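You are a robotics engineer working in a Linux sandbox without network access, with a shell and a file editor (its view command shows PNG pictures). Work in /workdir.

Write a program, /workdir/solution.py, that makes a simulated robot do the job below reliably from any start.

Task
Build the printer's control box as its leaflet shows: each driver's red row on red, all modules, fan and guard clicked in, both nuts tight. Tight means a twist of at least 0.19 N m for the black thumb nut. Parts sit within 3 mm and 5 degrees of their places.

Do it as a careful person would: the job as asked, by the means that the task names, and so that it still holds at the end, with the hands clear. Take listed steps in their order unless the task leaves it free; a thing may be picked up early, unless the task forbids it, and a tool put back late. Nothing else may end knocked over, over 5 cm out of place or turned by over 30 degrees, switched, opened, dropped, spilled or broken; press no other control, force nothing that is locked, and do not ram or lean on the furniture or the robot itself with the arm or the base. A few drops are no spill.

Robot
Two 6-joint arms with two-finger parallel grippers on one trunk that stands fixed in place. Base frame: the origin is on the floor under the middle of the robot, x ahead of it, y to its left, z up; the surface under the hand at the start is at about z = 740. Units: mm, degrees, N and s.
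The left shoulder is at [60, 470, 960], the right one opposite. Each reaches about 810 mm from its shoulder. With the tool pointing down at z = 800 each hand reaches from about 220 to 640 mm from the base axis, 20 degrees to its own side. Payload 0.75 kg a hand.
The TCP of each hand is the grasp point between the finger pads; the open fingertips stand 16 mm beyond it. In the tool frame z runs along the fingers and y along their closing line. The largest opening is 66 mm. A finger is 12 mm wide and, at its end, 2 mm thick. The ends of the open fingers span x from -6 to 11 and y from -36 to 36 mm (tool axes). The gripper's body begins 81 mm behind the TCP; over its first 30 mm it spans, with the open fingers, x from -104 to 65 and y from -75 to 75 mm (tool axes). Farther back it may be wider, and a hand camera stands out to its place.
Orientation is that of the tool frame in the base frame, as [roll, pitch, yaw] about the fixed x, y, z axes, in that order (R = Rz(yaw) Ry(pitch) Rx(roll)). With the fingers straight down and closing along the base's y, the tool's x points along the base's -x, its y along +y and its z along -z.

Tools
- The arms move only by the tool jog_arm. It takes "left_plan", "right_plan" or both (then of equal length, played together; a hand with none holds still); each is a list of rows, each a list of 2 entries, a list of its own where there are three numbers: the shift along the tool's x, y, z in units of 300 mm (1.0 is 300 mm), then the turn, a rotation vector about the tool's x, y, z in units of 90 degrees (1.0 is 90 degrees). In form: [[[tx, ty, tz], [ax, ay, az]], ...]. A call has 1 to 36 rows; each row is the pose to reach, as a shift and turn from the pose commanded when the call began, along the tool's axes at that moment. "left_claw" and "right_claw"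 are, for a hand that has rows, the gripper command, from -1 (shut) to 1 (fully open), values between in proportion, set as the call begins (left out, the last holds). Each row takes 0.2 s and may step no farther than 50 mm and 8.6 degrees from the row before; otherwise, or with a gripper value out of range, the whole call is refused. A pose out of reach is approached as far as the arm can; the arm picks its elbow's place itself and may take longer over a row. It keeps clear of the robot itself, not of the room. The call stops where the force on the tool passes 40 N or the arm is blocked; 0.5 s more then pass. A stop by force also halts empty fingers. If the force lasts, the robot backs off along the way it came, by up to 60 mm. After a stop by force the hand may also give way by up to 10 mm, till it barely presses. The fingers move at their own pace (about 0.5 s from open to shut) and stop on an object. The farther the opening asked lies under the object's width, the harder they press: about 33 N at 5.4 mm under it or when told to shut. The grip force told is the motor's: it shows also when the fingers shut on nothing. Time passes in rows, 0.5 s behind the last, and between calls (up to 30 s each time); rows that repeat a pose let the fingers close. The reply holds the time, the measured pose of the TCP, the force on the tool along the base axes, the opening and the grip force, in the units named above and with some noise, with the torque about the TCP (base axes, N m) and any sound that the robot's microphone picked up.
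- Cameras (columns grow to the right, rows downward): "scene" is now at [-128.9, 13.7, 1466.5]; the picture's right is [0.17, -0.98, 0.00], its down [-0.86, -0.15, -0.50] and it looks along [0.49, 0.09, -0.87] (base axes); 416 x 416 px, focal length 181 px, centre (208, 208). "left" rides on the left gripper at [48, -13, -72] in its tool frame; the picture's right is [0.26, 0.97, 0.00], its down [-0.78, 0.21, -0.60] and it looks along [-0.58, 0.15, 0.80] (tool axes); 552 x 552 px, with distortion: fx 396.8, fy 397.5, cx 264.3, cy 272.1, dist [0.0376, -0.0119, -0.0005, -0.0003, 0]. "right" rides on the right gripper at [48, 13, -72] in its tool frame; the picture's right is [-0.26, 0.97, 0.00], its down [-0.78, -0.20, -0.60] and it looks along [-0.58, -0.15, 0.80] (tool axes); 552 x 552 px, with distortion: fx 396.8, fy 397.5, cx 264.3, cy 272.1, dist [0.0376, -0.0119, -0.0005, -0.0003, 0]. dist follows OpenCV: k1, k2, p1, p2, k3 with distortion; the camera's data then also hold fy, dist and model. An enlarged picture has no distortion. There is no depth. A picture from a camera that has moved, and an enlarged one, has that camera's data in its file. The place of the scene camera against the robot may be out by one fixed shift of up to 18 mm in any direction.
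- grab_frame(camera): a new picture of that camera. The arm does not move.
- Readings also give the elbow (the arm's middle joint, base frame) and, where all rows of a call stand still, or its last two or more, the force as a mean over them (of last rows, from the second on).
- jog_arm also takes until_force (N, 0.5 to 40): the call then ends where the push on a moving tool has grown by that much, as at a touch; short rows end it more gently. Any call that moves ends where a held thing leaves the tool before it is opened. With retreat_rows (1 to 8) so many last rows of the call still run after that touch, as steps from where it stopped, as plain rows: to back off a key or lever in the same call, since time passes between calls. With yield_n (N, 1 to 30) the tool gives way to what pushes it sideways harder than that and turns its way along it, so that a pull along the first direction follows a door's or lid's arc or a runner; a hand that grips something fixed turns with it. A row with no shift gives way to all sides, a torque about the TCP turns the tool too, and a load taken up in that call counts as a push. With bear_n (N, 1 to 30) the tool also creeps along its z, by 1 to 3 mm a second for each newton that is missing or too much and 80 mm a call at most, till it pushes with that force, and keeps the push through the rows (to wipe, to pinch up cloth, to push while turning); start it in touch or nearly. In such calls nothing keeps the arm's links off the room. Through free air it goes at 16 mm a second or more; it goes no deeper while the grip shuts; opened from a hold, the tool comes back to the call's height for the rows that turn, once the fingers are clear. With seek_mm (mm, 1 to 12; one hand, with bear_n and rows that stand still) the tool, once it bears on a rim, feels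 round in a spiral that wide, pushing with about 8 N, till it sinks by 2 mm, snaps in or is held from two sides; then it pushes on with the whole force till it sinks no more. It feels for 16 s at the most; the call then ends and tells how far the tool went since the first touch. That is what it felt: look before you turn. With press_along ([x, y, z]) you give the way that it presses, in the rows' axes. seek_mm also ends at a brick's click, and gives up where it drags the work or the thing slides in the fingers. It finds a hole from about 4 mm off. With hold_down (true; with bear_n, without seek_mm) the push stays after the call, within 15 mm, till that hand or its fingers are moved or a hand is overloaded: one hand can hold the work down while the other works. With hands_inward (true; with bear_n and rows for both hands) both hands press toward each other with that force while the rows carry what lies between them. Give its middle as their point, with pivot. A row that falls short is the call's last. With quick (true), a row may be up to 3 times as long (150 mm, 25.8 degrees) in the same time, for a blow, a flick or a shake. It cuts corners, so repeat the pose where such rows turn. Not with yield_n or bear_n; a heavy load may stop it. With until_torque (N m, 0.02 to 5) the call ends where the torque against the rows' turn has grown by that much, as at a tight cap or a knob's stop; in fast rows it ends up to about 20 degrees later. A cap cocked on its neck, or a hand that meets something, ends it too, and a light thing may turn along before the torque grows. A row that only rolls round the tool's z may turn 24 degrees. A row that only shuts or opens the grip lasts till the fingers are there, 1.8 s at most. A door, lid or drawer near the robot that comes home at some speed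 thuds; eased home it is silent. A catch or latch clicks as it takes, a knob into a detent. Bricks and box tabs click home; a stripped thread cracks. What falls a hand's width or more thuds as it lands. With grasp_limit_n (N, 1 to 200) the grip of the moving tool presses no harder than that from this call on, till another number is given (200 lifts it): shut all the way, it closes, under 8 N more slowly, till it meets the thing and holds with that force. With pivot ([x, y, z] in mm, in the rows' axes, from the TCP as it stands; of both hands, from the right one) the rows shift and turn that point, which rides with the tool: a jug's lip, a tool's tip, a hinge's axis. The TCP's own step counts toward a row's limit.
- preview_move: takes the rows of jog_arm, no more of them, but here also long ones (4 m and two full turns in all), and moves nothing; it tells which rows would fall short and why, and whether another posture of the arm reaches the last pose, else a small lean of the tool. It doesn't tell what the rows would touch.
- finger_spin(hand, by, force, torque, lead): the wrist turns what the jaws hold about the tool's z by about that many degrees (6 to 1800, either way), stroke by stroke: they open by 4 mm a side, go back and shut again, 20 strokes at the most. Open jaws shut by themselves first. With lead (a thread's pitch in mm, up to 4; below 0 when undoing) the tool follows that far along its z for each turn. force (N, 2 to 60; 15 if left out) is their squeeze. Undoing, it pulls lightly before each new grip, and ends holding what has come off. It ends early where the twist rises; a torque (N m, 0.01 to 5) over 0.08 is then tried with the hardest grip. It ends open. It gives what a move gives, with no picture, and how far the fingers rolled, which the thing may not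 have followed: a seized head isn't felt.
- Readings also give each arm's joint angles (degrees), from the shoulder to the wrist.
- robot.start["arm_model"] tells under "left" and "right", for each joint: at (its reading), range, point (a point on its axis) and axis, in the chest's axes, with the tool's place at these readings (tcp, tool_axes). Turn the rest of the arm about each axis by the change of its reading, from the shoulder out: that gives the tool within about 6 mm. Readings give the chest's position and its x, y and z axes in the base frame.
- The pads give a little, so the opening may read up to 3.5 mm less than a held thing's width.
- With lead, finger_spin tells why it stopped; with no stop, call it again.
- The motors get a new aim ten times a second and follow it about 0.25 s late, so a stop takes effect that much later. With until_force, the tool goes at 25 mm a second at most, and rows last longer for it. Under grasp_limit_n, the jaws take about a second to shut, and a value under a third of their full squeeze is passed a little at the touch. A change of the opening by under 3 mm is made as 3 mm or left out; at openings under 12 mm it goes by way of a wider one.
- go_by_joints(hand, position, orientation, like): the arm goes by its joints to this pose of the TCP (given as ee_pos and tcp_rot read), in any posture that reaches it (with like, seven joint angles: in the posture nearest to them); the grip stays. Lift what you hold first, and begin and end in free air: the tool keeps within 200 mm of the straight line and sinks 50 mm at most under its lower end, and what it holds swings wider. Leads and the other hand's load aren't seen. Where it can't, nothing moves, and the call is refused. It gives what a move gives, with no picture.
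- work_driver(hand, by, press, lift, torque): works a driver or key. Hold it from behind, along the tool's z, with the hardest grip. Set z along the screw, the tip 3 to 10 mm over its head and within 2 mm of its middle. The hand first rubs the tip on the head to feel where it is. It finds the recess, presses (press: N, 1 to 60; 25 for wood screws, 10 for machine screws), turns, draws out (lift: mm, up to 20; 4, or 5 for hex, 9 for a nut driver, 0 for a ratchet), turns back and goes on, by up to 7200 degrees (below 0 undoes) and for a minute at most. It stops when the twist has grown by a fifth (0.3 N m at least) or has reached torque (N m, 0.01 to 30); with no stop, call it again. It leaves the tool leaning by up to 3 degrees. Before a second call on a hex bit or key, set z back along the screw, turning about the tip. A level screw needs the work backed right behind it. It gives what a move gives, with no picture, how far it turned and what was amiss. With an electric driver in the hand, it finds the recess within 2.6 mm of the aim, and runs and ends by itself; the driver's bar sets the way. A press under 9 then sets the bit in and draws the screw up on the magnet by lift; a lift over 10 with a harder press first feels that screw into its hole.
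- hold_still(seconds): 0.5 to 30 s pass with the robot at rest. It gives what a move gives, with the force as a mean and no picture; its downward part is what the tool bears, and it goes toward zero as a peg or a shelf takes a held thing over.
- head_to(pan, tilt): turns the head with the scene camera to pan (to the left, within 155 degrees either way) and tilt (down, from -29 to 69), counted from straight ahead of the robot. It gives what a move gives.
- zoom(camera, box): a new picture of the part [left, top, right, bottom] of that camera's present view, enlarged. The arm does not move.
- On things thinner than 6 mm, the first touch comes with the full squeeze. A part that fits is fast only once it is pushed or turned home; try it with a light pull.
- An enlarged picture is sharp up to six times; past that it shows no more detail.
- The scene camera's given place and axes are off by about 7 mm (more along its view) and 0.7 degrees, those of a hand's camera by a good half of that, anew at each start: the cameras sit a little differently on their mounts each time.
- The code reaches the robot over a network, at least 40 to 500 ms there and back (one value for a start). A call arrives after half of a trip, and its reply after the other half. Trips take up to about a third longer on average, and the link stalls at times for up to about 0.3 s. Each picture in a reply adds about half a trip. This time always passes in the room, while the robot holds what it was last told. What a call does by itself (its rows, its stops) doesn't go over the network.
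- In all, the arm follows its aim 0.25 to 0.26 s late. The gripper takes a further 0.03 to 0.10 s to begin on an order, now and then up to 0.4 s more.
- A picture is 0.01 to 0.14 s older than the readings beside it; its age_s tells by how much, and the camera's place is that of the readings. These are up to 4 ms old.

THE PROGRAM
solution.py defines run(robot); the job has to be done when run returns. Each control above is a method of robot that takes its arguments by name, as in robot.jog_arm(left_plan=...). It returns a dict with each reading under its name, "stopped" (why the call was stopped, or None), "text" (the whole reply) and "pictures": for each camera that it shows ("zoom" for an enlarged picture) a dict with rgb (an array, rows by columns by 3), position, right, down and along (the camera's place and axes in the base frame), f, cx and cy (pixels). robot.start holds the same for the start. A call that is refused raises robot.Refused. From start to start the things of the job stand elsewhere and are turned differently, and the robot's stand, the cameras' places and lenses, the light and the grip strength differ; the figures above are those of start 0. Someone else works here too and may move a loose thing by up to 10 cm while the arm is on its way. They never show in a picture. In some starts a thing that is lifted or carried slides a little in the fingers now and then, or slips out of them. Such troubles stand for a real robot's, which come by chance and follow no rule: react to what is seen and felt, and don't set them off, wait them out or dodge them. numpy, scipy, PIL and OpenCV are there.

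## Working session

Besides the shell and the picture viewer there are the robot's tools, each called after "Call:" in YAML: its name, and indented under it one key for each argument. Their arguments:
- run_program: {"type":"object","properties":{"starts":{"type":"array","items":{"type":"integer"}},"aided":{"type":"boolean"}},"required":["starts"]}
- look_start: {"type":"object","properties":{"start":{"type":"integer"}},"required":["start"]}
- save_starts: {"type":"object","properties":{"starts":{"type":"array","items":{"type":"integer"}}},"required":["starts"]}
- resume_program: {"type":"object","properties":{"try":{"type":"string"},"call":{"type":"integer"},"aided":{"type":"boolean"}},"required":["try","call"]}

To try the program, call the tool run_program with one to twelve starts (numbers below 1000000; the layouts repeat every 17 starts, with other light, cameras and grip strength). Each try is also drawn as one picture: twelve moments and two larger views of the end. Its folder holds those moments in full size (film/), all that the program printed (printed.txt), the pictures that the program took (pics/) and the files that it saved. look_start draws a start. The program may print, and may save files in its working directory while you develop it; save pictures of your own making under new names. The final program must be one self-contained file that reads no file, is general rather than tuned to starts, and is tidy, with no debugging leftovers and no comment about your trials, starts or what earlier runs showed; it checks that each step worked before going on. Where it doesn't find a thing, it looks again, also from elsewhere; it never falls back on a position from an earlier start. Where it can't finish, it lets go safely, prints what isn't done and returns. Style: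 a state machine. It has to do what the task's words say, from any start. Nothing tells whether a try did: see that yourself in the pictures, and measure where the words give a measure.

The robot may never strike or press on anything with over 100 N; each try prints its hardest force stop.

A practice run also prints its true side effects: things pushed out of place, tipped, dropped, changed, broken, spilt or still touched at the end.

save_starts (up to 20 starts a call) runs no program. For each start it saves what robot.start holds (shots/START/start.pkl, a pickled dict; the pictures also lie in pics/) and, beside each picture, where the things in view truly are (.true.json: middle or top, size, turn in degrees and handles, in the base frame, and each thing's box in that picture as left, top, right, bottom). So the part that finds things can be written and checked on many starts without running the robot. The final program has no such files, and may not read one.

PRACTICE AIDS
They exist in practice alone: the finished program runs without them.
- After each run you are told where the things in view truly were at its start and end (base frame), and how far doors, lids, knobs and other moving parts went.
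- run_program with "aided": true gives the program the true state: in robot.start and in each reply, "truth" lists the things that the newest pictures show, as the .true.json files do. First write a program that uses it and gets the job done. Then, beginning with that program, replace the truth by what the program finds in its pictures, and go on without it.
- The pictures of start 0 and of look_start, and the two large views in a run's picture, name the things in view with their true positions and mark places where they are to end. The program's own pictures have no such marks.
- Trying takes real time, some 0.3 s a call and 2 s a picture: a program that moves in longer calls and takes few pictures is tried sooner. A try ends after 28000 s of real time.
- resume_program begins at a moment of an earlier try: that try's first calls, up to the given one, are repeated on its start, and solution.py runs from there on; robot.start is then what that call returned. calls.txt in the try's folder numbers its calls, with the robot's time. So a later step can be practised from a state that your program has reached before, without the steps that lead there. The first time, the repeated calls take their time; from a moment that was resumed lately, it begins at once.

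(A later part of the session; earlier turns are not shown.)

Call:
run_program:
  starts: [165,166,167,168,169,170,171,172,173,174,175,176]

```text
start 165: the program ran to its end; ended at 1994 s after 978 calls; force stops 0; side effects: none; picture: runs/080_start165/film.png
truly, at the start (base frame, mm): steel base plate middle [480.0, 63.0, 775.0], turned -91.0 degrees; main board middle [428.0, 355.0, 766.0], turned -104.0 degrees; vented hood middle [671.0, 326.0, 772.0], turned -85.0 degrees; spacer sleeve middle [563.0, -109.0, 766.0], turned 91.0 degrees; motor driver middle [487.0, -108.0, 761.0], turned -98.0 degrees; motor driver middle [481.0, -148.0, 761.0], turned -98.0 degrees; motor driver middle [476.0, -188.0, 761.0], turned -98.0 degrees; motor driver middle [471.0, -227.0, 761.0], turned -98.0 degrees; motor driver middle [425.0, -221.0, 761.0], turned -98.0 degrees; radio module middle [441.0, -102.0, 757.0], turned -98.0 degrees; heat sink middle [436.0, -142.0, 758.0], turned -98.0 degrees; heater relay middle [430.0, -182.0, 759.0], turned -98.0 degrees; terminal block middle [395.0, -96.0, 759.0], turned -98.0 degrees; terminal block middle [390.0, -136.0, 759.0], turned -98.0 degrees; red blade fuse middle [385.0, -176.0, 760.0], turned -98.0 degrees; yellow blade fuse middle [379.0, -215.0, 760.0], turned -98.0 degrees
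truly, at the end (base frame, mm): steel base plate middle [297.0, 40.0, 775.0], turned -93.0 degrees; main board middle [297.0, 40.0, 770.0], turned -92.0 degrees; vented hood middle [296.0, 41.0, 780.0], turned -93.0 degrees; motor driver middle [341.0, 96.0, 774.0], turned -91.0 degrees; radio module middle [299.0, 82.0, 769.0], turned -91.0 degrees; terminal block middle [257.0, 104.0, 772.0], turned -92.0 degrees; cooling fan middle [296.0, 41.0, 813.0], turned 176.0 degrees; fan guard middle [296.0, 41.0, 821.0], turned -94.0 degrees; black thumb nut middle [301.0, 120.0, 810.0], turned 157.0 degrees; black thumb nut middle [293.0, -40.0, 810.0], turned 119.0 degrees; poppy pane middle [433.0, -430.0, 792.0], turned -90.0 degrees; poppy pane middle [469.0, -430.0, 792.0], turned -90.0 degrees; poppy pane middle [505.0, -430.0, 792.0], turned -90.0 degrees; board rest middle [428.0, 355.0, 747.0], turned -104.0 degrees; lantern base middle [485.0, -590.0, 760.0], turned -90.0 degrees; folded yellow t-shirt middle [382.0, 785.0, 771.0], turned -89.0 degrees
c862 right nut: the right arm was stopped in row 12 (right hand): the held thing left the tool; the commanded pose is now the measured one
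c978 The control box is built.
done 4704s

start 166: the program ran to its end; ended at 2507 s after 1319 calls; force stops 33, the hardest at 40 N; side effects: none; picture: runs/080_start166/film.png
truly, at the start (base frame, mm): steel base plate middle [479.0, 66.0, 775.0], turned -83.0 degrees; main board middle [373.0, 297.0, 766.0], turned -94.0 degrees; vented hood middle [642.0, 315.0, 772.0], turned -90.0 degrees; motor driver middle [503.0, -172.0, 761.0], turned -116.0 degrees; motor driver middle [486.0, -208.0, 761.0], turned -116.0 degrees; motor driver middle [468.0, -244.0, 761.0], turned -116.0 degrees; motor driver middle [427.0, -224.0, 761.0], turned -116.0 degrees; radio module middle [479.0, -116.0, 757.0], turned -116.0 degrees; heat sink middle [462.0, -152.0, 758.0], turned -116.0 degrees; heater relay middle [444.0, -188.0, 759.0], turned -116.0 degrees; terminal block middle [438.0, -96.0, 759.0], turned -116.0 degrees; cooling fan middle [615.0, 118.0, 750.0], turned -81.0 degrees; fan guard middle [621.0, 33.0, 745.0], turned -110.0 degrees; poppy pane middle [433.0, -430.0, 792.0], turned -90.0 degrees; poppy pane middle [469.0, -430.0, 792.0], turned -90.0 degrees; poppy pane middle [505.0, -430.0, 792.0], turned -90.0 degrees
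truly, at the end (base frame, mm): steel base plate middle [298.0, 3.0, 775.0], turned -88.0 degrees; main board middle [298.0, 2.0, 770.0], turned -88.0 degrees; vented hood middle [297.0, 2.0, 780.0], turned -88.0 degrees; radio module middle [296.0, 43.0, 769.0], turned -88.0 degrees; heat sink middle [298.0, 2.0, 771.0], turned -88.0 degrees; terminal block middle [253.0, 62.0, 772.0], turned -90.0 degrees; cooling fan middle [615.0, 118.0, 750.0], turned -81.0 degrees; fan guard middle [621.0, 33.0, 745.0], turned -110.0 degrees; black thumb nut middle [300.0, -77.0, 816.0], turned 3.0 degrees; black thumb nut middle [295.0, 83.0, 810.0], turned 110.0 degrees; poppy pane middle [433.0, -430.0, 792.0], turned -90.0 degrees; poppy pane middle [469.0, -430.0, 792.0], turned -90.0 degrees; poppy pane middle [505.0, -430.0, 792.0], turned -90.0 degrees; lantern base middle [485.0, -590.0, 760.0], turned -90.0 degrees; board rest middle [373.0, 297.0, 747.0], turned -94.0 degrees; poppy pane middle [537.0, -430.0, 792.0], turned -90.0 degrees
measured one
c1187 right nut: the right arm was stopped in row 5 (right hand): the force on the tool passed its limit at 40 N (the readings are from after the stop); the commanded pose is now the measured one
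c1188 right nut: the right arm was stopped in row 2 (right hand): the held thing left the tool; the commanded pose is now the measured one
c1208 right nut: the right arm was stopped in row 6 (right hand): the force on the tool passed its limit at 40 N (the readings are from after the stop); the commanded pose is now the measured one
c1213 right nut: the right arm was stopped in row 6 (right hand): the force on the tool passed its limit at 40 N (the readings are from after the stop); the commanded pose is now the measured one
c1215 right nut: the right arm was stopped in row 2 (right hand): the held thing left the tool; the commanded pose is now the measured one
c1234 right nut: the left arm was stopped in row 5 (left hand): the force on the tool passed its limit at 40 N (the readings are from after the stop); the commanded pose is now the measured one
c1239 right nut: the left arm was stopped in row 11 (left hand): the held thing left the tool; the commanded pose is now the measured one
c1259 right nut: the left arm was stopped in row 4 (left hand): the force on the tool passed its limit at 40 N (the readings are from after the stop); the commanded pose is now the measured one
c1264 right nut: the left arm was stopped in row 4 (left hand): the force on the tool passed its limit at 40 N (the readings are from after the stop); the commanded pose is now the measured one
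c1269 right nut: the left arm was stopped in row 12 (left hand): the held thing left the tool; the commanded pose is now the measured one
c1287 right nut: the left arm was stopped in row 5 (left hand): the force on the tool passed its limit at 40 N (the readings are from after the stop); the commanded pose is now the measured one
c1292 right nut: the left arm was stopped in row 10 (left hand): the held thing left the tool; the commanded pose is now the measured one
c1312 right nut: the left arm was stopped in row 5 (left hand): the force on the tool passed its limit at 40 N (the readings are from after the stop); the commanded pose is now the measured one
c1312 Giving up: the right nut has had too many tries.
c1316 right nut: the left arm was stopped in row 5 (left hand): the arm was blocked; the commanded pose is now the measured one
c1319 Not done: right nut, fan, fan guard.
done 6169s

start 167: the program ran to its end; ended at 2224 s after 939 calls; force stops 0; side effects: none; picture: runs/080_start167/film.png
truly, at the start (base frame, mm): steel base plate middle [468.0, 81.0, 775.0], turned -95.0 degrees; main board middle [400.0, 346.0, 766.0], turned -112.0 degrees; vented hood middle [628.0, 318.0, 772.0], turned -90.0 degrees; spacer sleeve middle [642.0, -39.0, 766.0], turned 68.0 degrees; motor driver middle [423.0, -88.0, 761.0], turned -59.0 degrees; motor driver middle [444.0, -122.0, 761.0], turned -59.0 degrees; motor driver middle [465.0, -156.0, 761.0], turned -59.0 degrees; motor driver middle [485.0, -191.0, 761.0], turned -59.0 degrees; motor driver middle [446.0, -214.0, 761.0], turned -59.0 degrees; radio module middle [384.0, -112.0, 757.0], turned -59.0 degrees; heat sink middle [405.0, -146.0, 758.0], turned -59.0 degrees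; heater relay middle [425.0, -180.0, 759.0], turned -59.0 degrees; terminal block middle [365.0, -170.0, 759.0], turned -59.0 degrees; red blade fuse middle [386.0, -204.0, 760.0], turned -59.0 degrees; yellow blade fuse middle [407.0, -238.0, 760.0], turned -59.0 degrees; cooling fan middle [620.0, 156.0, 750.0], turned -71.0 degrees
truly, at the end (base frame, mm): steel base plate middle [310.0, 61.0, 775.0], turned -88.0 degrees; main board middle [310.0, 61.0, 770.0], turned -88.0 degrees; vented hood middle [310.0, 62.0, 780.0], turned -88.0 degrees; spacer sleeve middle [307.0, 141.0, 780.0], turned 101.0 degrees; motor driver middle [350.0, 120.0, 774.0], turned -87.0 degrees; cooling fan middle [310.0, 62.0, 813.0], turned 2.0 degrees; fan guard middle [310.0, 62.0, 821.0], turned 3.0 degrees; black thumb nut middle [307.0, 141.0, 810.0], turned 73.0 degrees; black thumb nut middle [312.0, -19.0, 810.0], turned 110.0 degrees; poppy pane middle [433.0, -430.0, 792.0], turned -90.0 degrees; poppy pane middle [469.0, -430.0, 792.0], turned -90.0 degrees; poppy pane middle [505.0, -430.0, 792.0], turned -90.0 degrees; board rest middle [400.0, 346.0, 747.0], turned -112.0 degrees; lantern base middle [485.0, -590.0, 760.0], turned -90.0 degrees; poppy pane middle [537.0, -430.0, 792.0], turned -90.0 degrees; panel rack middle [485.0, -430.0, 750.0], turned -90.0 degrees
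c939 The control box is built.
done 5068s

start 168: the program ran to its end; ended at 2277 s after 945 calls; force stops 0; side effects: none; picture: runs/080_start168/film.png
truly, at the start (base frame, mm): steel base plate middle [461.0, 99.0, 775.0], turned -96.0 degrees; main board middle [372.0, 330.0, 766.0], turned -69.0 degrees; vented hood middle [649.0, 369.0, 772.0], turned -101.0 degrees; spacer sleeve middle [612.0, -35.0, 766.0], turned 91.0 degrees; spacer sleeve middle [613.0, -87.0, 766.0], turned 91.0 degrees; motor driver middle [488.0, -92.0, 761.0], turned -111.0 degrees; motor driver middle [473.0, -130.0, 761.0], turned -111.0 degrees; motor driver middle [459.0, -167.0, 761.0], turned -111.0 degrees; motor driver middle [445.0, -204.0, 761.0], turned -111.0 degrees; motor driver middle [402.0, -188.0, 761.0], turned -111.0 degrees; radio module middle [445.0, -76.0, 757.0], turned -111.0 degrees; heat sink middle [430.0, -113.0, 758.0], turned -111.0 degrees; heater relay middle [416.0, -150.0, 759.0], turned -111.0 degrees; terminal block middle [402.0, -59.0, 759.0], turned -111.0 degrees; terminal block middle [387.0, -97.0, 759.0], turned -111.0 degrees; cooling fan middle [653.0, 207.0, 750.0], turned -111.0 degrees
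truly, at the end (base frame, mm): steel base plate middle [285.0, 98.0, 775.0], turned -101.0 degrees; main board middle [285.0, 98.0, 770.0], turned -101.0 degrees; vented hood middle [284.0, 98.0, 780.0], turned -101.0 degrees; spacer sleeve middle [301.0, 176.0, 780.0], turned 127.0 degrees; spacer sleeve middle [270.0, 19.0, 780.0], turned 173.0 degrees; radio module middle [293.0, 138.0, 769.0], turned -101.0 degrees; heat sink middle [285.0, 98.0, 771.0], turned -101.0 degrees; terminal block middle [256.0, 166.0, 772.0], turned -101.0 degrees; terminal block middle [250.0, 135.0, 772.0], turned -101.0 degrees; cooling fan middle [284.0, 98.0, 813.0], turned -101.0 degrees; fan guard middle [284.0, 98.0, 821.0], turned -102.0 degrees; black thumb nut middle [269.0, 20.0, 810.0], turned 60.0 degrees; black thumb nut middle [301.0, 177.0, 810.0], turned 102.0 degrees; poppy pane middle [433.0, -430.0, 792.0], turned -90.0 degrees; poppy pane middle [469.0, -430.0, 792.0], turned -90.0 degrees; poppy pane middle [505.0, -430.0, 792.0], turned -90.0 degrees
c945 The control box is built.
done 5236s

start 169: the program ran to its end; ended at 2170 s after 956 calls; force stops 0; side effects: none; picture: runs/080_start169/film.png
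truly, at the start (base frame, mm): steel base plate middle [452.0, 62.0, 775.0], turned -91.0 degrees; main board middle [437.0, 329.0, 766.0], turned -72.0 degrees; vented hood middle [648.0, 360.0, 772.0], turned -77.0 degrees; spacer sleeve middle [610.0, -23.0, 766.0], turned 92.0 degrees; spacer sleeve middle [612.0, -75.0, 766.0], turned 92.0 degrees; motor driver middle [535.0, -131.0, 761.0], turned -87.0 degrees; motor driver middle [537.0, -171.0, 761.0], turned -87.0 degrees; motor driver middle [540.0, -211.0, 761.0], turned -87.0 degrees; motor driver middle [542.0, -250.0, 761.0], turned -87.0 degrees; motor driver middle [496.0, -253.0, 761.0], turned -87.0 degrees; radio module middle [489.0, -133.0, 757.0], turned -87.0 degrees; heat sink middle [491.0, -173.0, 758.0], turned -87.0 degrees; heater relay middle [494.0, -213.0, 759.0], turned -87.0 degrees; terminal block middle [443.0, -136.0, 759.0], turned -87.0 degrees; terminal block middle [446.0, -176.0, 759.0], turned -87.0 degrees; red blade fuse middle [448.0, -216.0, 760.0], turned -87.0 degrees
truly, at the end (base frame, mm): steel base plate middle [304.0, 33.0, 775.0], turned -87.0 degrees; main board middle [304.0, 33.0, 770.0], turned -86.0 degrees; vented hood middle [303.0, 33.0, 780.0], turned -87.0 degrees; spacer sleeve middle [299.0, 112.0, 780.0], turned 145.0 degrees; spacer sleeve middle [309.0, -48.0, 780.0], turned 175.0 degrees; terminal block middle [258.0, 92.0, 772.0], turned -87.0 degrees; cooling fan middle [303.0, 33.0, 813.0], turned -177.0 degrees; fan guard middle [303.0, 33.0, 821.0], turned -87.0 degrees; black thumb nut middle [299.0, 112.0, 810.0], turned 84.0 degrees; black thumb nut middle [309.0, -47.0, 810.0], turned 127.0 degrees; poppy pane middle [434.0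, -430.0, 792.0], turned -90.0 degrees; poppy pane middle [470.0, -430.0, 792.0], turned -90.0 degrees; poppy pane middle [506.0, -430.0, 792.0], turned -90.0 degrees; lantern base middle [485.0, -590.0, 760.0], turned -90.0 degrees; folded yellow t-shirt middle [382.0, 785.0, 771.0], turned -89.0 degrees; panel rack middle [485.0, -430.0, 750.0], turned -90.0 degrees
c956 The control box is built.
done 4704s

start 170: the program ran to its end; ended at 1936 s after 957 calls; force stops 0; side effects: none; picture: runs/080_start170/film.png
truly, at the start (base frame, mm): steel base plate middle [487.0, 72.0, 775.0], turned -87.0 degrees; main board middle [472.0, 343.0, 766.0], turned -94.0 degrees; vented hood middle [635.0, 305.0, 772.0], turned -86.0 degrees; spacer sleeve middle [614.0, -47.0, 766.0], turned 107.0 degrees; motor driver middle [521.0, -193.0, 761.0], turned -69.0 degrees; motor driver middle [478.0, -209.0, 761.0], turned -69.0 degrees; radio module middle [435.0, -97.0, 757.0], turned -69.0 degrees; heat sink middle [449.0, -135.0, 758.0], turned -69.0 degrees; heater relay middle [464.0, -172.0, 759.0], turned -69.0 degrees; terminal block middle [392.0, -114.0, 759.0], turned -69.0 degrees; terminal block middle [406.0, -151.0, 759.0], turned -69.0 degrees; red blade fuse middle [421.0, -189.0, 760.0], turned -69.0 degrees; yellow blade fuse middle [435.0, -226.0, 760.0], turned -69.0 degrees; cooling fan middle [663.0, 136.0, 750.0], turned -88.0 degrees; fan guard middle [625.0, 24.0, 745.0], turned -76.0 degrees; black thumb nut middle [600.0, -166.0, 747.0], turned 122.0 degrees
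truly, at the end (base frame, mm): steel base plate middle [297.0, 45.0, 775.0], turned -89.0 degrees; main board middle [297.0, 44.0, 770.0], turned -88.0 degrees; vented hood middle [297.0, 44.0, 780.0], turned -89.0 degrees; spacer sleeve middle [296.0, 125.0, 780.0], turned 141.0 degrees; radio module middle [296.0, 86.0, 770.0], turned -88.0 degrees; heat sink middle [297.0, 44.0, 771.0], turned -88.0 degrees; heater relay middle [299.0, 2.0, 772.0], turned -88.0 degrees; terminal block middle [253.0, 105.0, 772.0], turned -88.0 degrees; terminal block middle [254.0, 73.0, 772.0], turned -88.0 degrees; cooling fan middle [297.0, 44.0, 813.0], turned -89.0 degrees; fan guard middle [297.0, 44.0, 821.0], turned -89.0 degrees; black thumb nut middle [299.0, -35.0, 810.0], turned 150.0 degrees; black thumb nut middle [296.0, 125.0, 810.0], turned 90.0 degrees; poppy pane middle [433.0, -430.0, 792.0], turned -90.0 degrees; poppy pane middle [469.0, -430.0, 792.0], turned -90.0 degrees; poppy pane middle [505.0, -430.0, 792.0], turned -90.0 degrees
c957 The control box is built.
done 4262s

start 171: the program ran to its end; ended at 1923 s after 924 calls; force stops 0; side effects: none; picture: runs/080_start171/film.png
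truly, at the start (base frame, mm): steel base plate middle [476.0, 78.0, 775.0], turned -82.0 degrees; main board middle [401.0, 328.0, 766.0], turned -122.0 degrees; vented hood middle [681.0, 307.0, 772.0], turned -99.0 degrees; motor driver middle [455.0, -81.0, 761.0], turned -59.0 degrees; motor driver middle [475.0, -115.0, 761.0], turned -59.0 degrees; motor driver middle [496.0, -150.0, 761.0], turned -59.0 degrees; motor driver middle [516.0, -184.0, 761.0], turned -59.0 degrees; motor driver middle [477.0, -208.0, 761.0], turned -59.0 degrees; radio module middle [415.0, -105.0, 757.0], turned -59.0 degrees; heat sink middle [436.0, -139.0, 758.0], turned -59.0 degrees; heater relay middle [456.0, -173.0, 759.0], turned -59.0 degrees; terminal block middle [376.0, -128.0, 759.0], turned -59.0 degrees; terminal block middle [396.0, -163.0, 759.0], turned -59.0 degrees; red blade fuse middle [417.0, -197.0, 760.0], turned -59.0 degrees; yellow blade fuse middle [437.0, -231.0, 760.0], turned -59.0 degrees; cooling fan middle [618.0, 140.0, 750.0], turned -93.0 degrees
truly, at the end (base frame, mm): steel base plate middle [308.0, 51.0, 775.0], turned -84.0 degrees; main board middle [308.0, 51.0, 770.0], turned -84.0 degrees; vented hood middle [307.0, 51.0, 780.0], turned -84.0 degrees; motor driver middle [344.0, 113.0, 774.0], turned -84.0 degrees; motor driver middle [347.0, 84.0, 774.0], turned -84.0 degrees; radio module middle [304.0, 92.0, 769.0], turned -84.0 degrees; cooling fan middle [307.0, 51.0, 813.0], turned -174.0 degrees; fan guard middle [307.0, 51.0, 821.0], turned -84.0 degrees; black thumb nut middle [316.0, -28.0, 810.0], turned 81.0 degrees; poppy pane middle [434.0, -430.0, 792.0], turned -90.0 degrees; poppy pane middle [470.0, -430.0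, 792.0], turned -90.0 degrees; poppy pane middle [506.0, -430.0, 792.0], turned -90.0 degrees; lantern base middle [485.0, -590.0, 760.0], turned -90.0 degrees; board rest middle [401.0, 328.0, 747.0], turned -122.0 degrees; panel rack middle [485.0, -430.0, 750.0], turned -90.0 degrees; poppy pane middle [537.0, -430.0, 792.0], turned -90.0 degrees
c924 The control box is built.
done 4245s

start 172: the program ran to its end; ended at 1861 s after 891 calls; force stops 0; side effects: none; picture: runs/080_start172/film.png
truly, at the start (base frame, mm): steel base plate middle [450.0, 79.0, 775.0], turned -88.0 degrees; main board middle [448.0, 350.0, 766.0], turned -95.0 degrees; vented hood middle [627.0, 304.0, 772.0], turned -90.0 degrees; spacer sleeve middle [633.0, -17.0, 766.0], turned 89.0 degrees; spacer sleeve middle [632.0, -69.0, 766.0], turned 89.0 degrees; motor driver middle [503.0, -100.0, 761.0], turned -81.0 degrees; motor driver middle [510.0, -139.0, 761.0], turned -81.0 degrees; motor driver middle [516.0, -179.0, 761.0], turned -81.0 degrees; motor driver middle [523.0, -218.0, 761.0], turned -81.0 degrees; motor driver middle [477.0, -226.0, 761.0], turned -81.0 degrees; radio module middle [458.0, -107.0, 757.0], turned -81.0 degrees; heat sink middle [464.0, -147.0, 758.0], turned -81.0 degrees; heater relay middle [471.0, -186.0, 759.0], turned -81.0 degrees; terminal block middle [412.0, -115.0, 759.0], turned -81.0 degrees; terminal block middle [419.0, -154.0, 759.0], turned -81.0 degrees; red blade fuse middle [426.0, -194.0, 760.0], turned -81.0 degrees
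truly, at the end (base frame, mm): steel base plate middle [298.0, 40.0, 775.0], turned -82.0 degrees; main board middle [298.0, 39.0, 770.0], turned -82.0 degrees; vented hood middle [298.0, 39.0, 780.0], turned -82.0 degrees; spacer sleeve middle [287.0, 118.0, 780.0], turned 127.0 degrees; spacer sleeve middle [308.0, -40.0, 780.0], turned 177.0 degrees; terminal block middle [248.0, 94.0, 772.0], turned -81.0 degrees; terminal block middle [252.0, 62.0, 772.0], turned -80.0 degrees; red blade fuse middle [261.0, 3.0, 772.0], turned -82.0 degrees; cooling fan middle [298.0, 39.0, 813.0], turned -82.0 degrees; fan guard middle [298.0, 39.0, 821.0], turned 8.0 degrees; black thumb nut middle [287.0, 119.0, 810.0], turned 127.0 degrees; black thumb nut middle [309.0, -40.0, 810.0], turned 131.0 degrees; poppy pane middle [433.0, -430.0, 792.0], turned -90.0 degrees; poppy pane middle [469.0, -430.0, 792.0], turned -90.0 degrees; poppy pane middle [505.0, -430.0, 792.0], turned -90.0 degrees; lantern base middle [485.0, -590.0, 760.0], turned -90.0 degrees
c891 The control box is built.
done 4068s

start 173: the program ran to its end; ended at 1948 s after 898 calls; force stops 0; side effects: none; picture: runs/080_start173/film.png
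truly, at the start (base frame, mm): steel base plate middle [448.0, 72.0, 775.0], turned -100.0 degrees; main board middle [360.0, 321.0, 766.0], turned -87.0 degrees; vented hood middle [694.0, 313.0, 772.0], turned -99.0 degrees; spacer sleeve middle [574.0, -34.0, 766.0], turned 94.0 degrees; motor driver middle [426.0, -91.0, 761.0], turned -81.0 degrees; motor driver middle [432.0, -130.0, 761.0], turned -81.0 degrees; motor driver middle [438.0, -170.0, 761.0], turned -81.0 degrees; motor driver middle [445.0, -209.0, 761.0], turned -81.0 degrees; motor driver middle [399.0, -217.0, 761.0], turned -81.0 degrees; radio module middle [380.0, -98.0, 757.0], turned -81.0 degrees; heat sink middle [387.0, -137.0, 758.0], turned -81.0 degrees; heater relay middle [393.0, -177.0, 759.0], turned -81.0 degrees; terminal block middle [335.0, -105.0, 759.0], turned -81.0 degrees; terminal block middle [341.0, -145.0, 759.0], turned -81.0 degrees; red blade fuse middle [347.0, -184.0, 760.0], turned -81.0 degrees; yellow blade fuse middle [354.0, -224.0, 760.0], turned -81.0 degrees
truly, at the end (base frame, mm): steel base plate middle [295.0, 71.0, 775.0], turned -100.0 degrees; main board middle [295.0, 71.0, 770.0], turned -99.0 degrees; vented hood middle [295.0, 72.0, 780.0], turned -99.0 degrees; spacer sleeve middle [308.0, 150.0, 780.0], turned 129.0 degrees; motor driver middle [346.0, 121.0, 774.0], turned -99.0 degrees; motor driver middle [341.0, 93.0, 774.0], turned -99.0 degrees; radio module middle [302.0, 112.0, 770.0], turned -97.0 degrees; heat sink middle [295.0, 71.0, 771.0], turned -99.0 degrees; terminal block middle [264.0, 138.0, 772.0], turned -99.0 degrees; cooling fan middle [295.0, 72.0, 813.0], turned 170.0 degrees; fan guard middle [295.0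, 72.0, 821.0], turned 80.0 degrees; black thumb nut middle [282.0, -8.0, 810.0], turned 80.0 degrees; black thumb nut middle [309.0, 150.0, 810.0], turned 124.0 degrees; poppy pane middle [433.0, -430.0, 792.0], turned -90.0 degrees; poppy pane middle [469.0, -430.0, 792.0], turned -90.0 degrees; board rest middle [360.0, 321.0, 747.0], turned -87.0 degrees
c898 The control box is built.
done 4351s

start 174: the program ran to its end; ended at 1831 s after 878 calls; force stops 0; side effects: none; picture: runs/080_start174/film.png
truly, at the start (base frame, mm): steel base plate middle [455.0, 71.0, 775.0], turned -95.0 degrees; main board middle [421.0, 302.0, 766.0], turned -89.0 degrees; vented hood middle [665.0, 333.0, 772.0], turned -72.0 degrees; motor driver middle [518.0, -133.0, 761.0], turned -100.0 degrees; motor driver middle [512.0, -172.0, 761.0], turned -100.0 degrees; motor driver middle [505.0, -212.0, 761.0], turned -100.0 degrees; motor driver middle [498.0, -251.0, 761.0], turned -100.0 degrees; motor driver middle [452.0, -243.0, 761.0], turned -100.0 degrees; radio module middle [473.0, -125.0, 757.0], turned -100.0 degrees; heat sink middle [466.0, -164.0, 758.0], turned -100.0 degrees; heater relay middle [459.0, -204.0, 759.0], turned -100.0 degrees; terminal block middle [428.0, -117.0, 759.0], turned -100.0 degrees; terminal block middle [421.0, -157.0, 759.0], turned -100.0 degrees; red blade fuse middle [414.0, -196.0, 760.0], turned -100.0 degrees; yellow blade fuse middle [407.0, -235.0, 760.0], turned -100.0 degrees; cooling fan middle [639.0, 115.0, 750.0], turned -114.0 degrees
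truly, at the end (base frame, mm): steel base plate middle [316.0, 50.0, 775.0], turned -92.0 degrees; main board middle [316.0, 50.0, 770.0], turned -91.0 degrees; vented hood middle [316.0, 50.0, 780.0], turned -91.0 degrees; cooling fan middle [316.0, 50.0, 813.0], turned -91.0 degrees; fan guard middle [316.0, 50.0, 821.0], turned -91.0 degrees; black thumb nut middle [314.0, -30.0, 810.0], turned 104.0 degrees; black thumb nut middle [319.0, 130.0, 810.0], turned 98.0 degrees; poppy pane middle [433.0, -430.0, 792.0], turned -90.0 degrees; poppy pane middle [469.0, -430.0, 792.0], turned -90.0 degrees; poppy pane middle [505.0, -430.0, 792.0], turned -90.0 degrees; lantern base middle [485.0, -590.0, 760.0], turned -90.0 degrees; panel rack middle [485.0, -430.0, 750.0], turned -90.0 degrees; folded yellow t-shirt middle [382.0, 785.0, 771.0], turned -89.0 degrees; poppy pane middle [537.0, -430.0, 792.0], turned -90.0 degrees; board rest middle [421.0, 302.0, 747.0], turned -89.0 degrees
c878 The control box is built.
done 4018s

start 175: the program ran to its end; ended at 2086 s after 914 calls; force stops 0; side effects: none; picture: runs/080_start175/film.png
truly, at the start (base frame, mm): steel base plate middle [471.0, 76.0, 775.0], turned -96.0 degrees; main board middle [455.0, 333.0, 766.0], turned -91.0 degrees; vented hood middle [642.0, 315.0, 772.0], turned -90.0 degrees; spacer sleeve middle [608.0, -30.0, 766.0], turned 107.0 degrees; spacer sleeve middle [623.0, -79.0, 766.0], turned 107.0 degrees; motor driver middle [531.0, -117.0, 761.0], turned -88.0 degrees; motor driver middle [533.0, -157.0, 761.0], turned -88.0 degrees; motor driver middle [534.0, -197.0, 761.0], turned -88.0 degrees; motor driver middle [488.0, -199.0, 761.0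], turned -88.0 degrees; radio module middle [484.0, -79.0, 757.0], turned -88.0 degrees; heat sink middle [485.0, -119.0, 758.0], turned -88.0 degrees; heater relay middle [487.0, -159.0, 759.0], turned -88.0 degrees; terminal block middle [438.0, -80.0, 759.0], turned -88.0 degrees; terminal block middle [439.0, -120.0, 759.0], turned -88.0 degrees; red blade fuse middle [441.0, -160.0, 760.0], turned -88.0 degrees; yellow blade fuse middle [442.0, -200.0, 760.0], turned -88.0 degrees
truly, at the end (base frame, mm): steel base plate middle [296.0, 64.0, 775.0], turned -92.0 degrees; main board middle [296.0, 63.0, 770.0], turned -92.0 degrees; vented hood middle [295.0, 63.0, 780.0], turned -92.0 degrees; spacer sleeve middle [300.0, 143.0, 780.0], turned 157.0 degrees; spacer sleeve middle [293.0, -16.0, 780.0], turned -168.0 degrees; terminal block middle [256.0, 126.0, 772.0], turned -92.0 degrees; terminal block middle [255.0, 95.0, 772.0], turned -91.0 degrees; cooling fan middle [295.0, 63.0, 813.0], turned 176.0 degrees; fan guard middle [295.0, 63.0, 821.0], turned -94.0 degrees; black thumb nut middle [300.0, 144.0, 810.0], turned 138.0 degrees; black thumb nut middle [293.0, -16.0, 810.0], turned 93.0 degrees; poppy pane middle [433.0, -430.0, 792.0], turned -90.0 degrees; poppy pane middle [469.0, -430.0, 792.0], turned -90.0 degrees; poppy pane middle [505.0, -430.0, 792.0], turned -90.0 degrees; lantern base middle [485.0, -590.0, 760.0], turned -90.0 degrees; folded yellow t-shirt middle [382.0, 785.0, 771.0], turned -89.0 degrees
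c914 The control box is built.
done 4453s

start 176: the program ran to its end; ended at 1898 s after 914 calls; force stops 0; side effects: none; picture: runs/080_start176/film.png
truly, at the start (base frame, mm): steel base plate middle [448.0, 78.0, 775.0], turned -97.0 degrees; main board middle [499.0, 356.0, 766.0], turned -93.0 degrees; vented hood middle [685.0, 329.0, 772.0], turned -75.0 degrees; spacer sleeve middle [619.0, -53.0, 766.0], turned 79.0 degrees; spacer sleeve middle [609.0, -104.0, 766.0], turned 79.0 degrees; motor driver middle [462.0, -115.0, 761.0], turned -64.0 degrees; motor driver middle [479.0, -151.0, 761.0], turned -64.0 degrees; motor driver middle [497.0, -187.0, 761.0], turned -64.0 degrees; motor driver middle [514.0, -223.0, 761.0], turned -64.0 degrees; motor driver middle [473.0, -243.0, 761.0], turned -64.0 degrees; radio module middle [420.0, -135.0, 757.0], turned -64.0 degrees; heat sink middle [438.0, -171.0, 758.0], turned -64.0 degrees; heater relay middle [455.0, -207.0, 759.0], turned -64.0 degrees; terminal block middle [379.0, -156.0, 759.0], turned -64.0 degrees; terminal block middle [396.0, -192.0, 759.0], turned -64.0 degrees; red blade fuse middle [414.0, -228.0, 760.0], turned -64.0 degrees
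truly, at the end (base frame, mm): steel base plate middle [297.0, 64.0, 775.0], turned -99.0 degrees; main board middle [297.0, 64.0, 770.0], turned -98.0 degrees; vented hood middle [296.0, 65.0, 780.0], turned -99.0 degrees; spacer sleeve middle [309.0, 143.0, 780.0], turned 108.0 degrees; spacer sleeve middle [284.0, -15.0, 780.0], turned 156.0 degrees; radio module middle [303.0, 105.0, 769.0], turned -97.0 degrees; terminal block middle [264.0, 131.0, 772.0], turned -98.0 degrees; cooling fan middle [296.0, 65.0, 813.0], turned 170.0 degrees; fan guard middle [296.0, 65.0, 821.0], turned 80.0 degrees; black thumb nut middle [284.0, -15.0, 810.0], turned 102.0 degrees; poppy pane middle [433.0, -430.0, 792.0], turned -90.0 degrees; poppy pane middle [469.0, -430.0, 792.0], turned -90.0 degrees; poppy pane middle [505.0, -430.0, 792.0], turned -90.0 degrees; lantern base middle [485.0, -590.0, 760.0], turned -90.0 degrees; panel rack middle [485.0, -430.0, 750.0], turned -90.0 degrees; poppy pane middle [537.0, -430.0, 792.0], turned -90.0 degrees
c914 The control box is built.
done 4214s
```

```bash
cd /workdir && ./R 080 | tail -60 && wc -l src/*.py
```

```text
runs/080_start165 snaps 14 pops 0 thuds 0 other: 0 backoffs 8 twists 0.44 0.37  |  1 fetch fan guard ; 1 recover right nut ; 1 retry hood ; 1 search fan guard ;
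runs/080_start166 snaps 12 pops 0 thuds 4 other: 0 backoffs 11 twists 0.36  |  1 put_back right nut ; 49 recover right nut ; 14 refind right nut ; 1 retry radio module ; 1 retry right nut ; 7 search right nut ; 1 set_down right nut ;
runs/080_start167 snaps 14 pops 0 thuds 0 other: 0 backoffs 6 twists 0.37 0.45  |  1 fetch fan guard ; 1 retry hood ; 2 retry left nut ; 1 search fan guard ;
runs/080_start168 snaps 14 pops 0 thuds 0 other: 0 backoffs 5 twists 0.38 0.38  |  1 fetch fan guard ; 1 retry right sleeve ; 1 search fan guard ;
runs/080_start169 snaps 14 pops 0 thuds 0 other: 0 backoffs 9 twists 0.36 0.39  |  1 retry left nut ;
runs/080_start170 snaps 14 pops 0 thuds 0 other: 0 backoffs 3 twists 0.37 0.36  |  1 fetch fan guard ; 1 search fan guard ;
runs/080_start171 snaps 14 pops 0 thuds 0 other: 0 backoffs 6 twists 0.43 0.36  |  1 retry main board ;
runs/080_start172 snaps 14 pops 0 thuds 0 other: 0 backoffs 3 twists 0.42 0.38  |  1 retry driver 3 ; 1 search fan guard ;
runs/080_start173 snaps 14 pops 0 thuds 0 other: 0 backoffs 3 twists 0.36 0.40  | 
runs/080_start174 snaps 14 pops 0 thuds 0 other: 0 backoffs 1 twists 0.37 0.39  |  1 fetch fan guard ; 1 search fan guard ;
runs/080_start175 snaps 14 pops 0 thuds 0 other: 0 backoffs 3 twists 0.40 0.38  |  1 fetch fan guard ; 2 retry driver 1 ; 1 search fan guard ;
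runs/080_start176 snaps 14 pops 0 thuds 0 other: 0 backoffs 3 twists 0.37 0.42  | 
   89 src/a_geom.py
  118 src/b_shape.py
  148 src/c_models.py
  268 src/d_vision.py
   75 src/e_fingers.py
  311 src/f_arm.py
   65 src/g_survey.py
   88 src/h_things.py
  328 src/i_bench.py
  473 src/j_job.py
 1963 total
```

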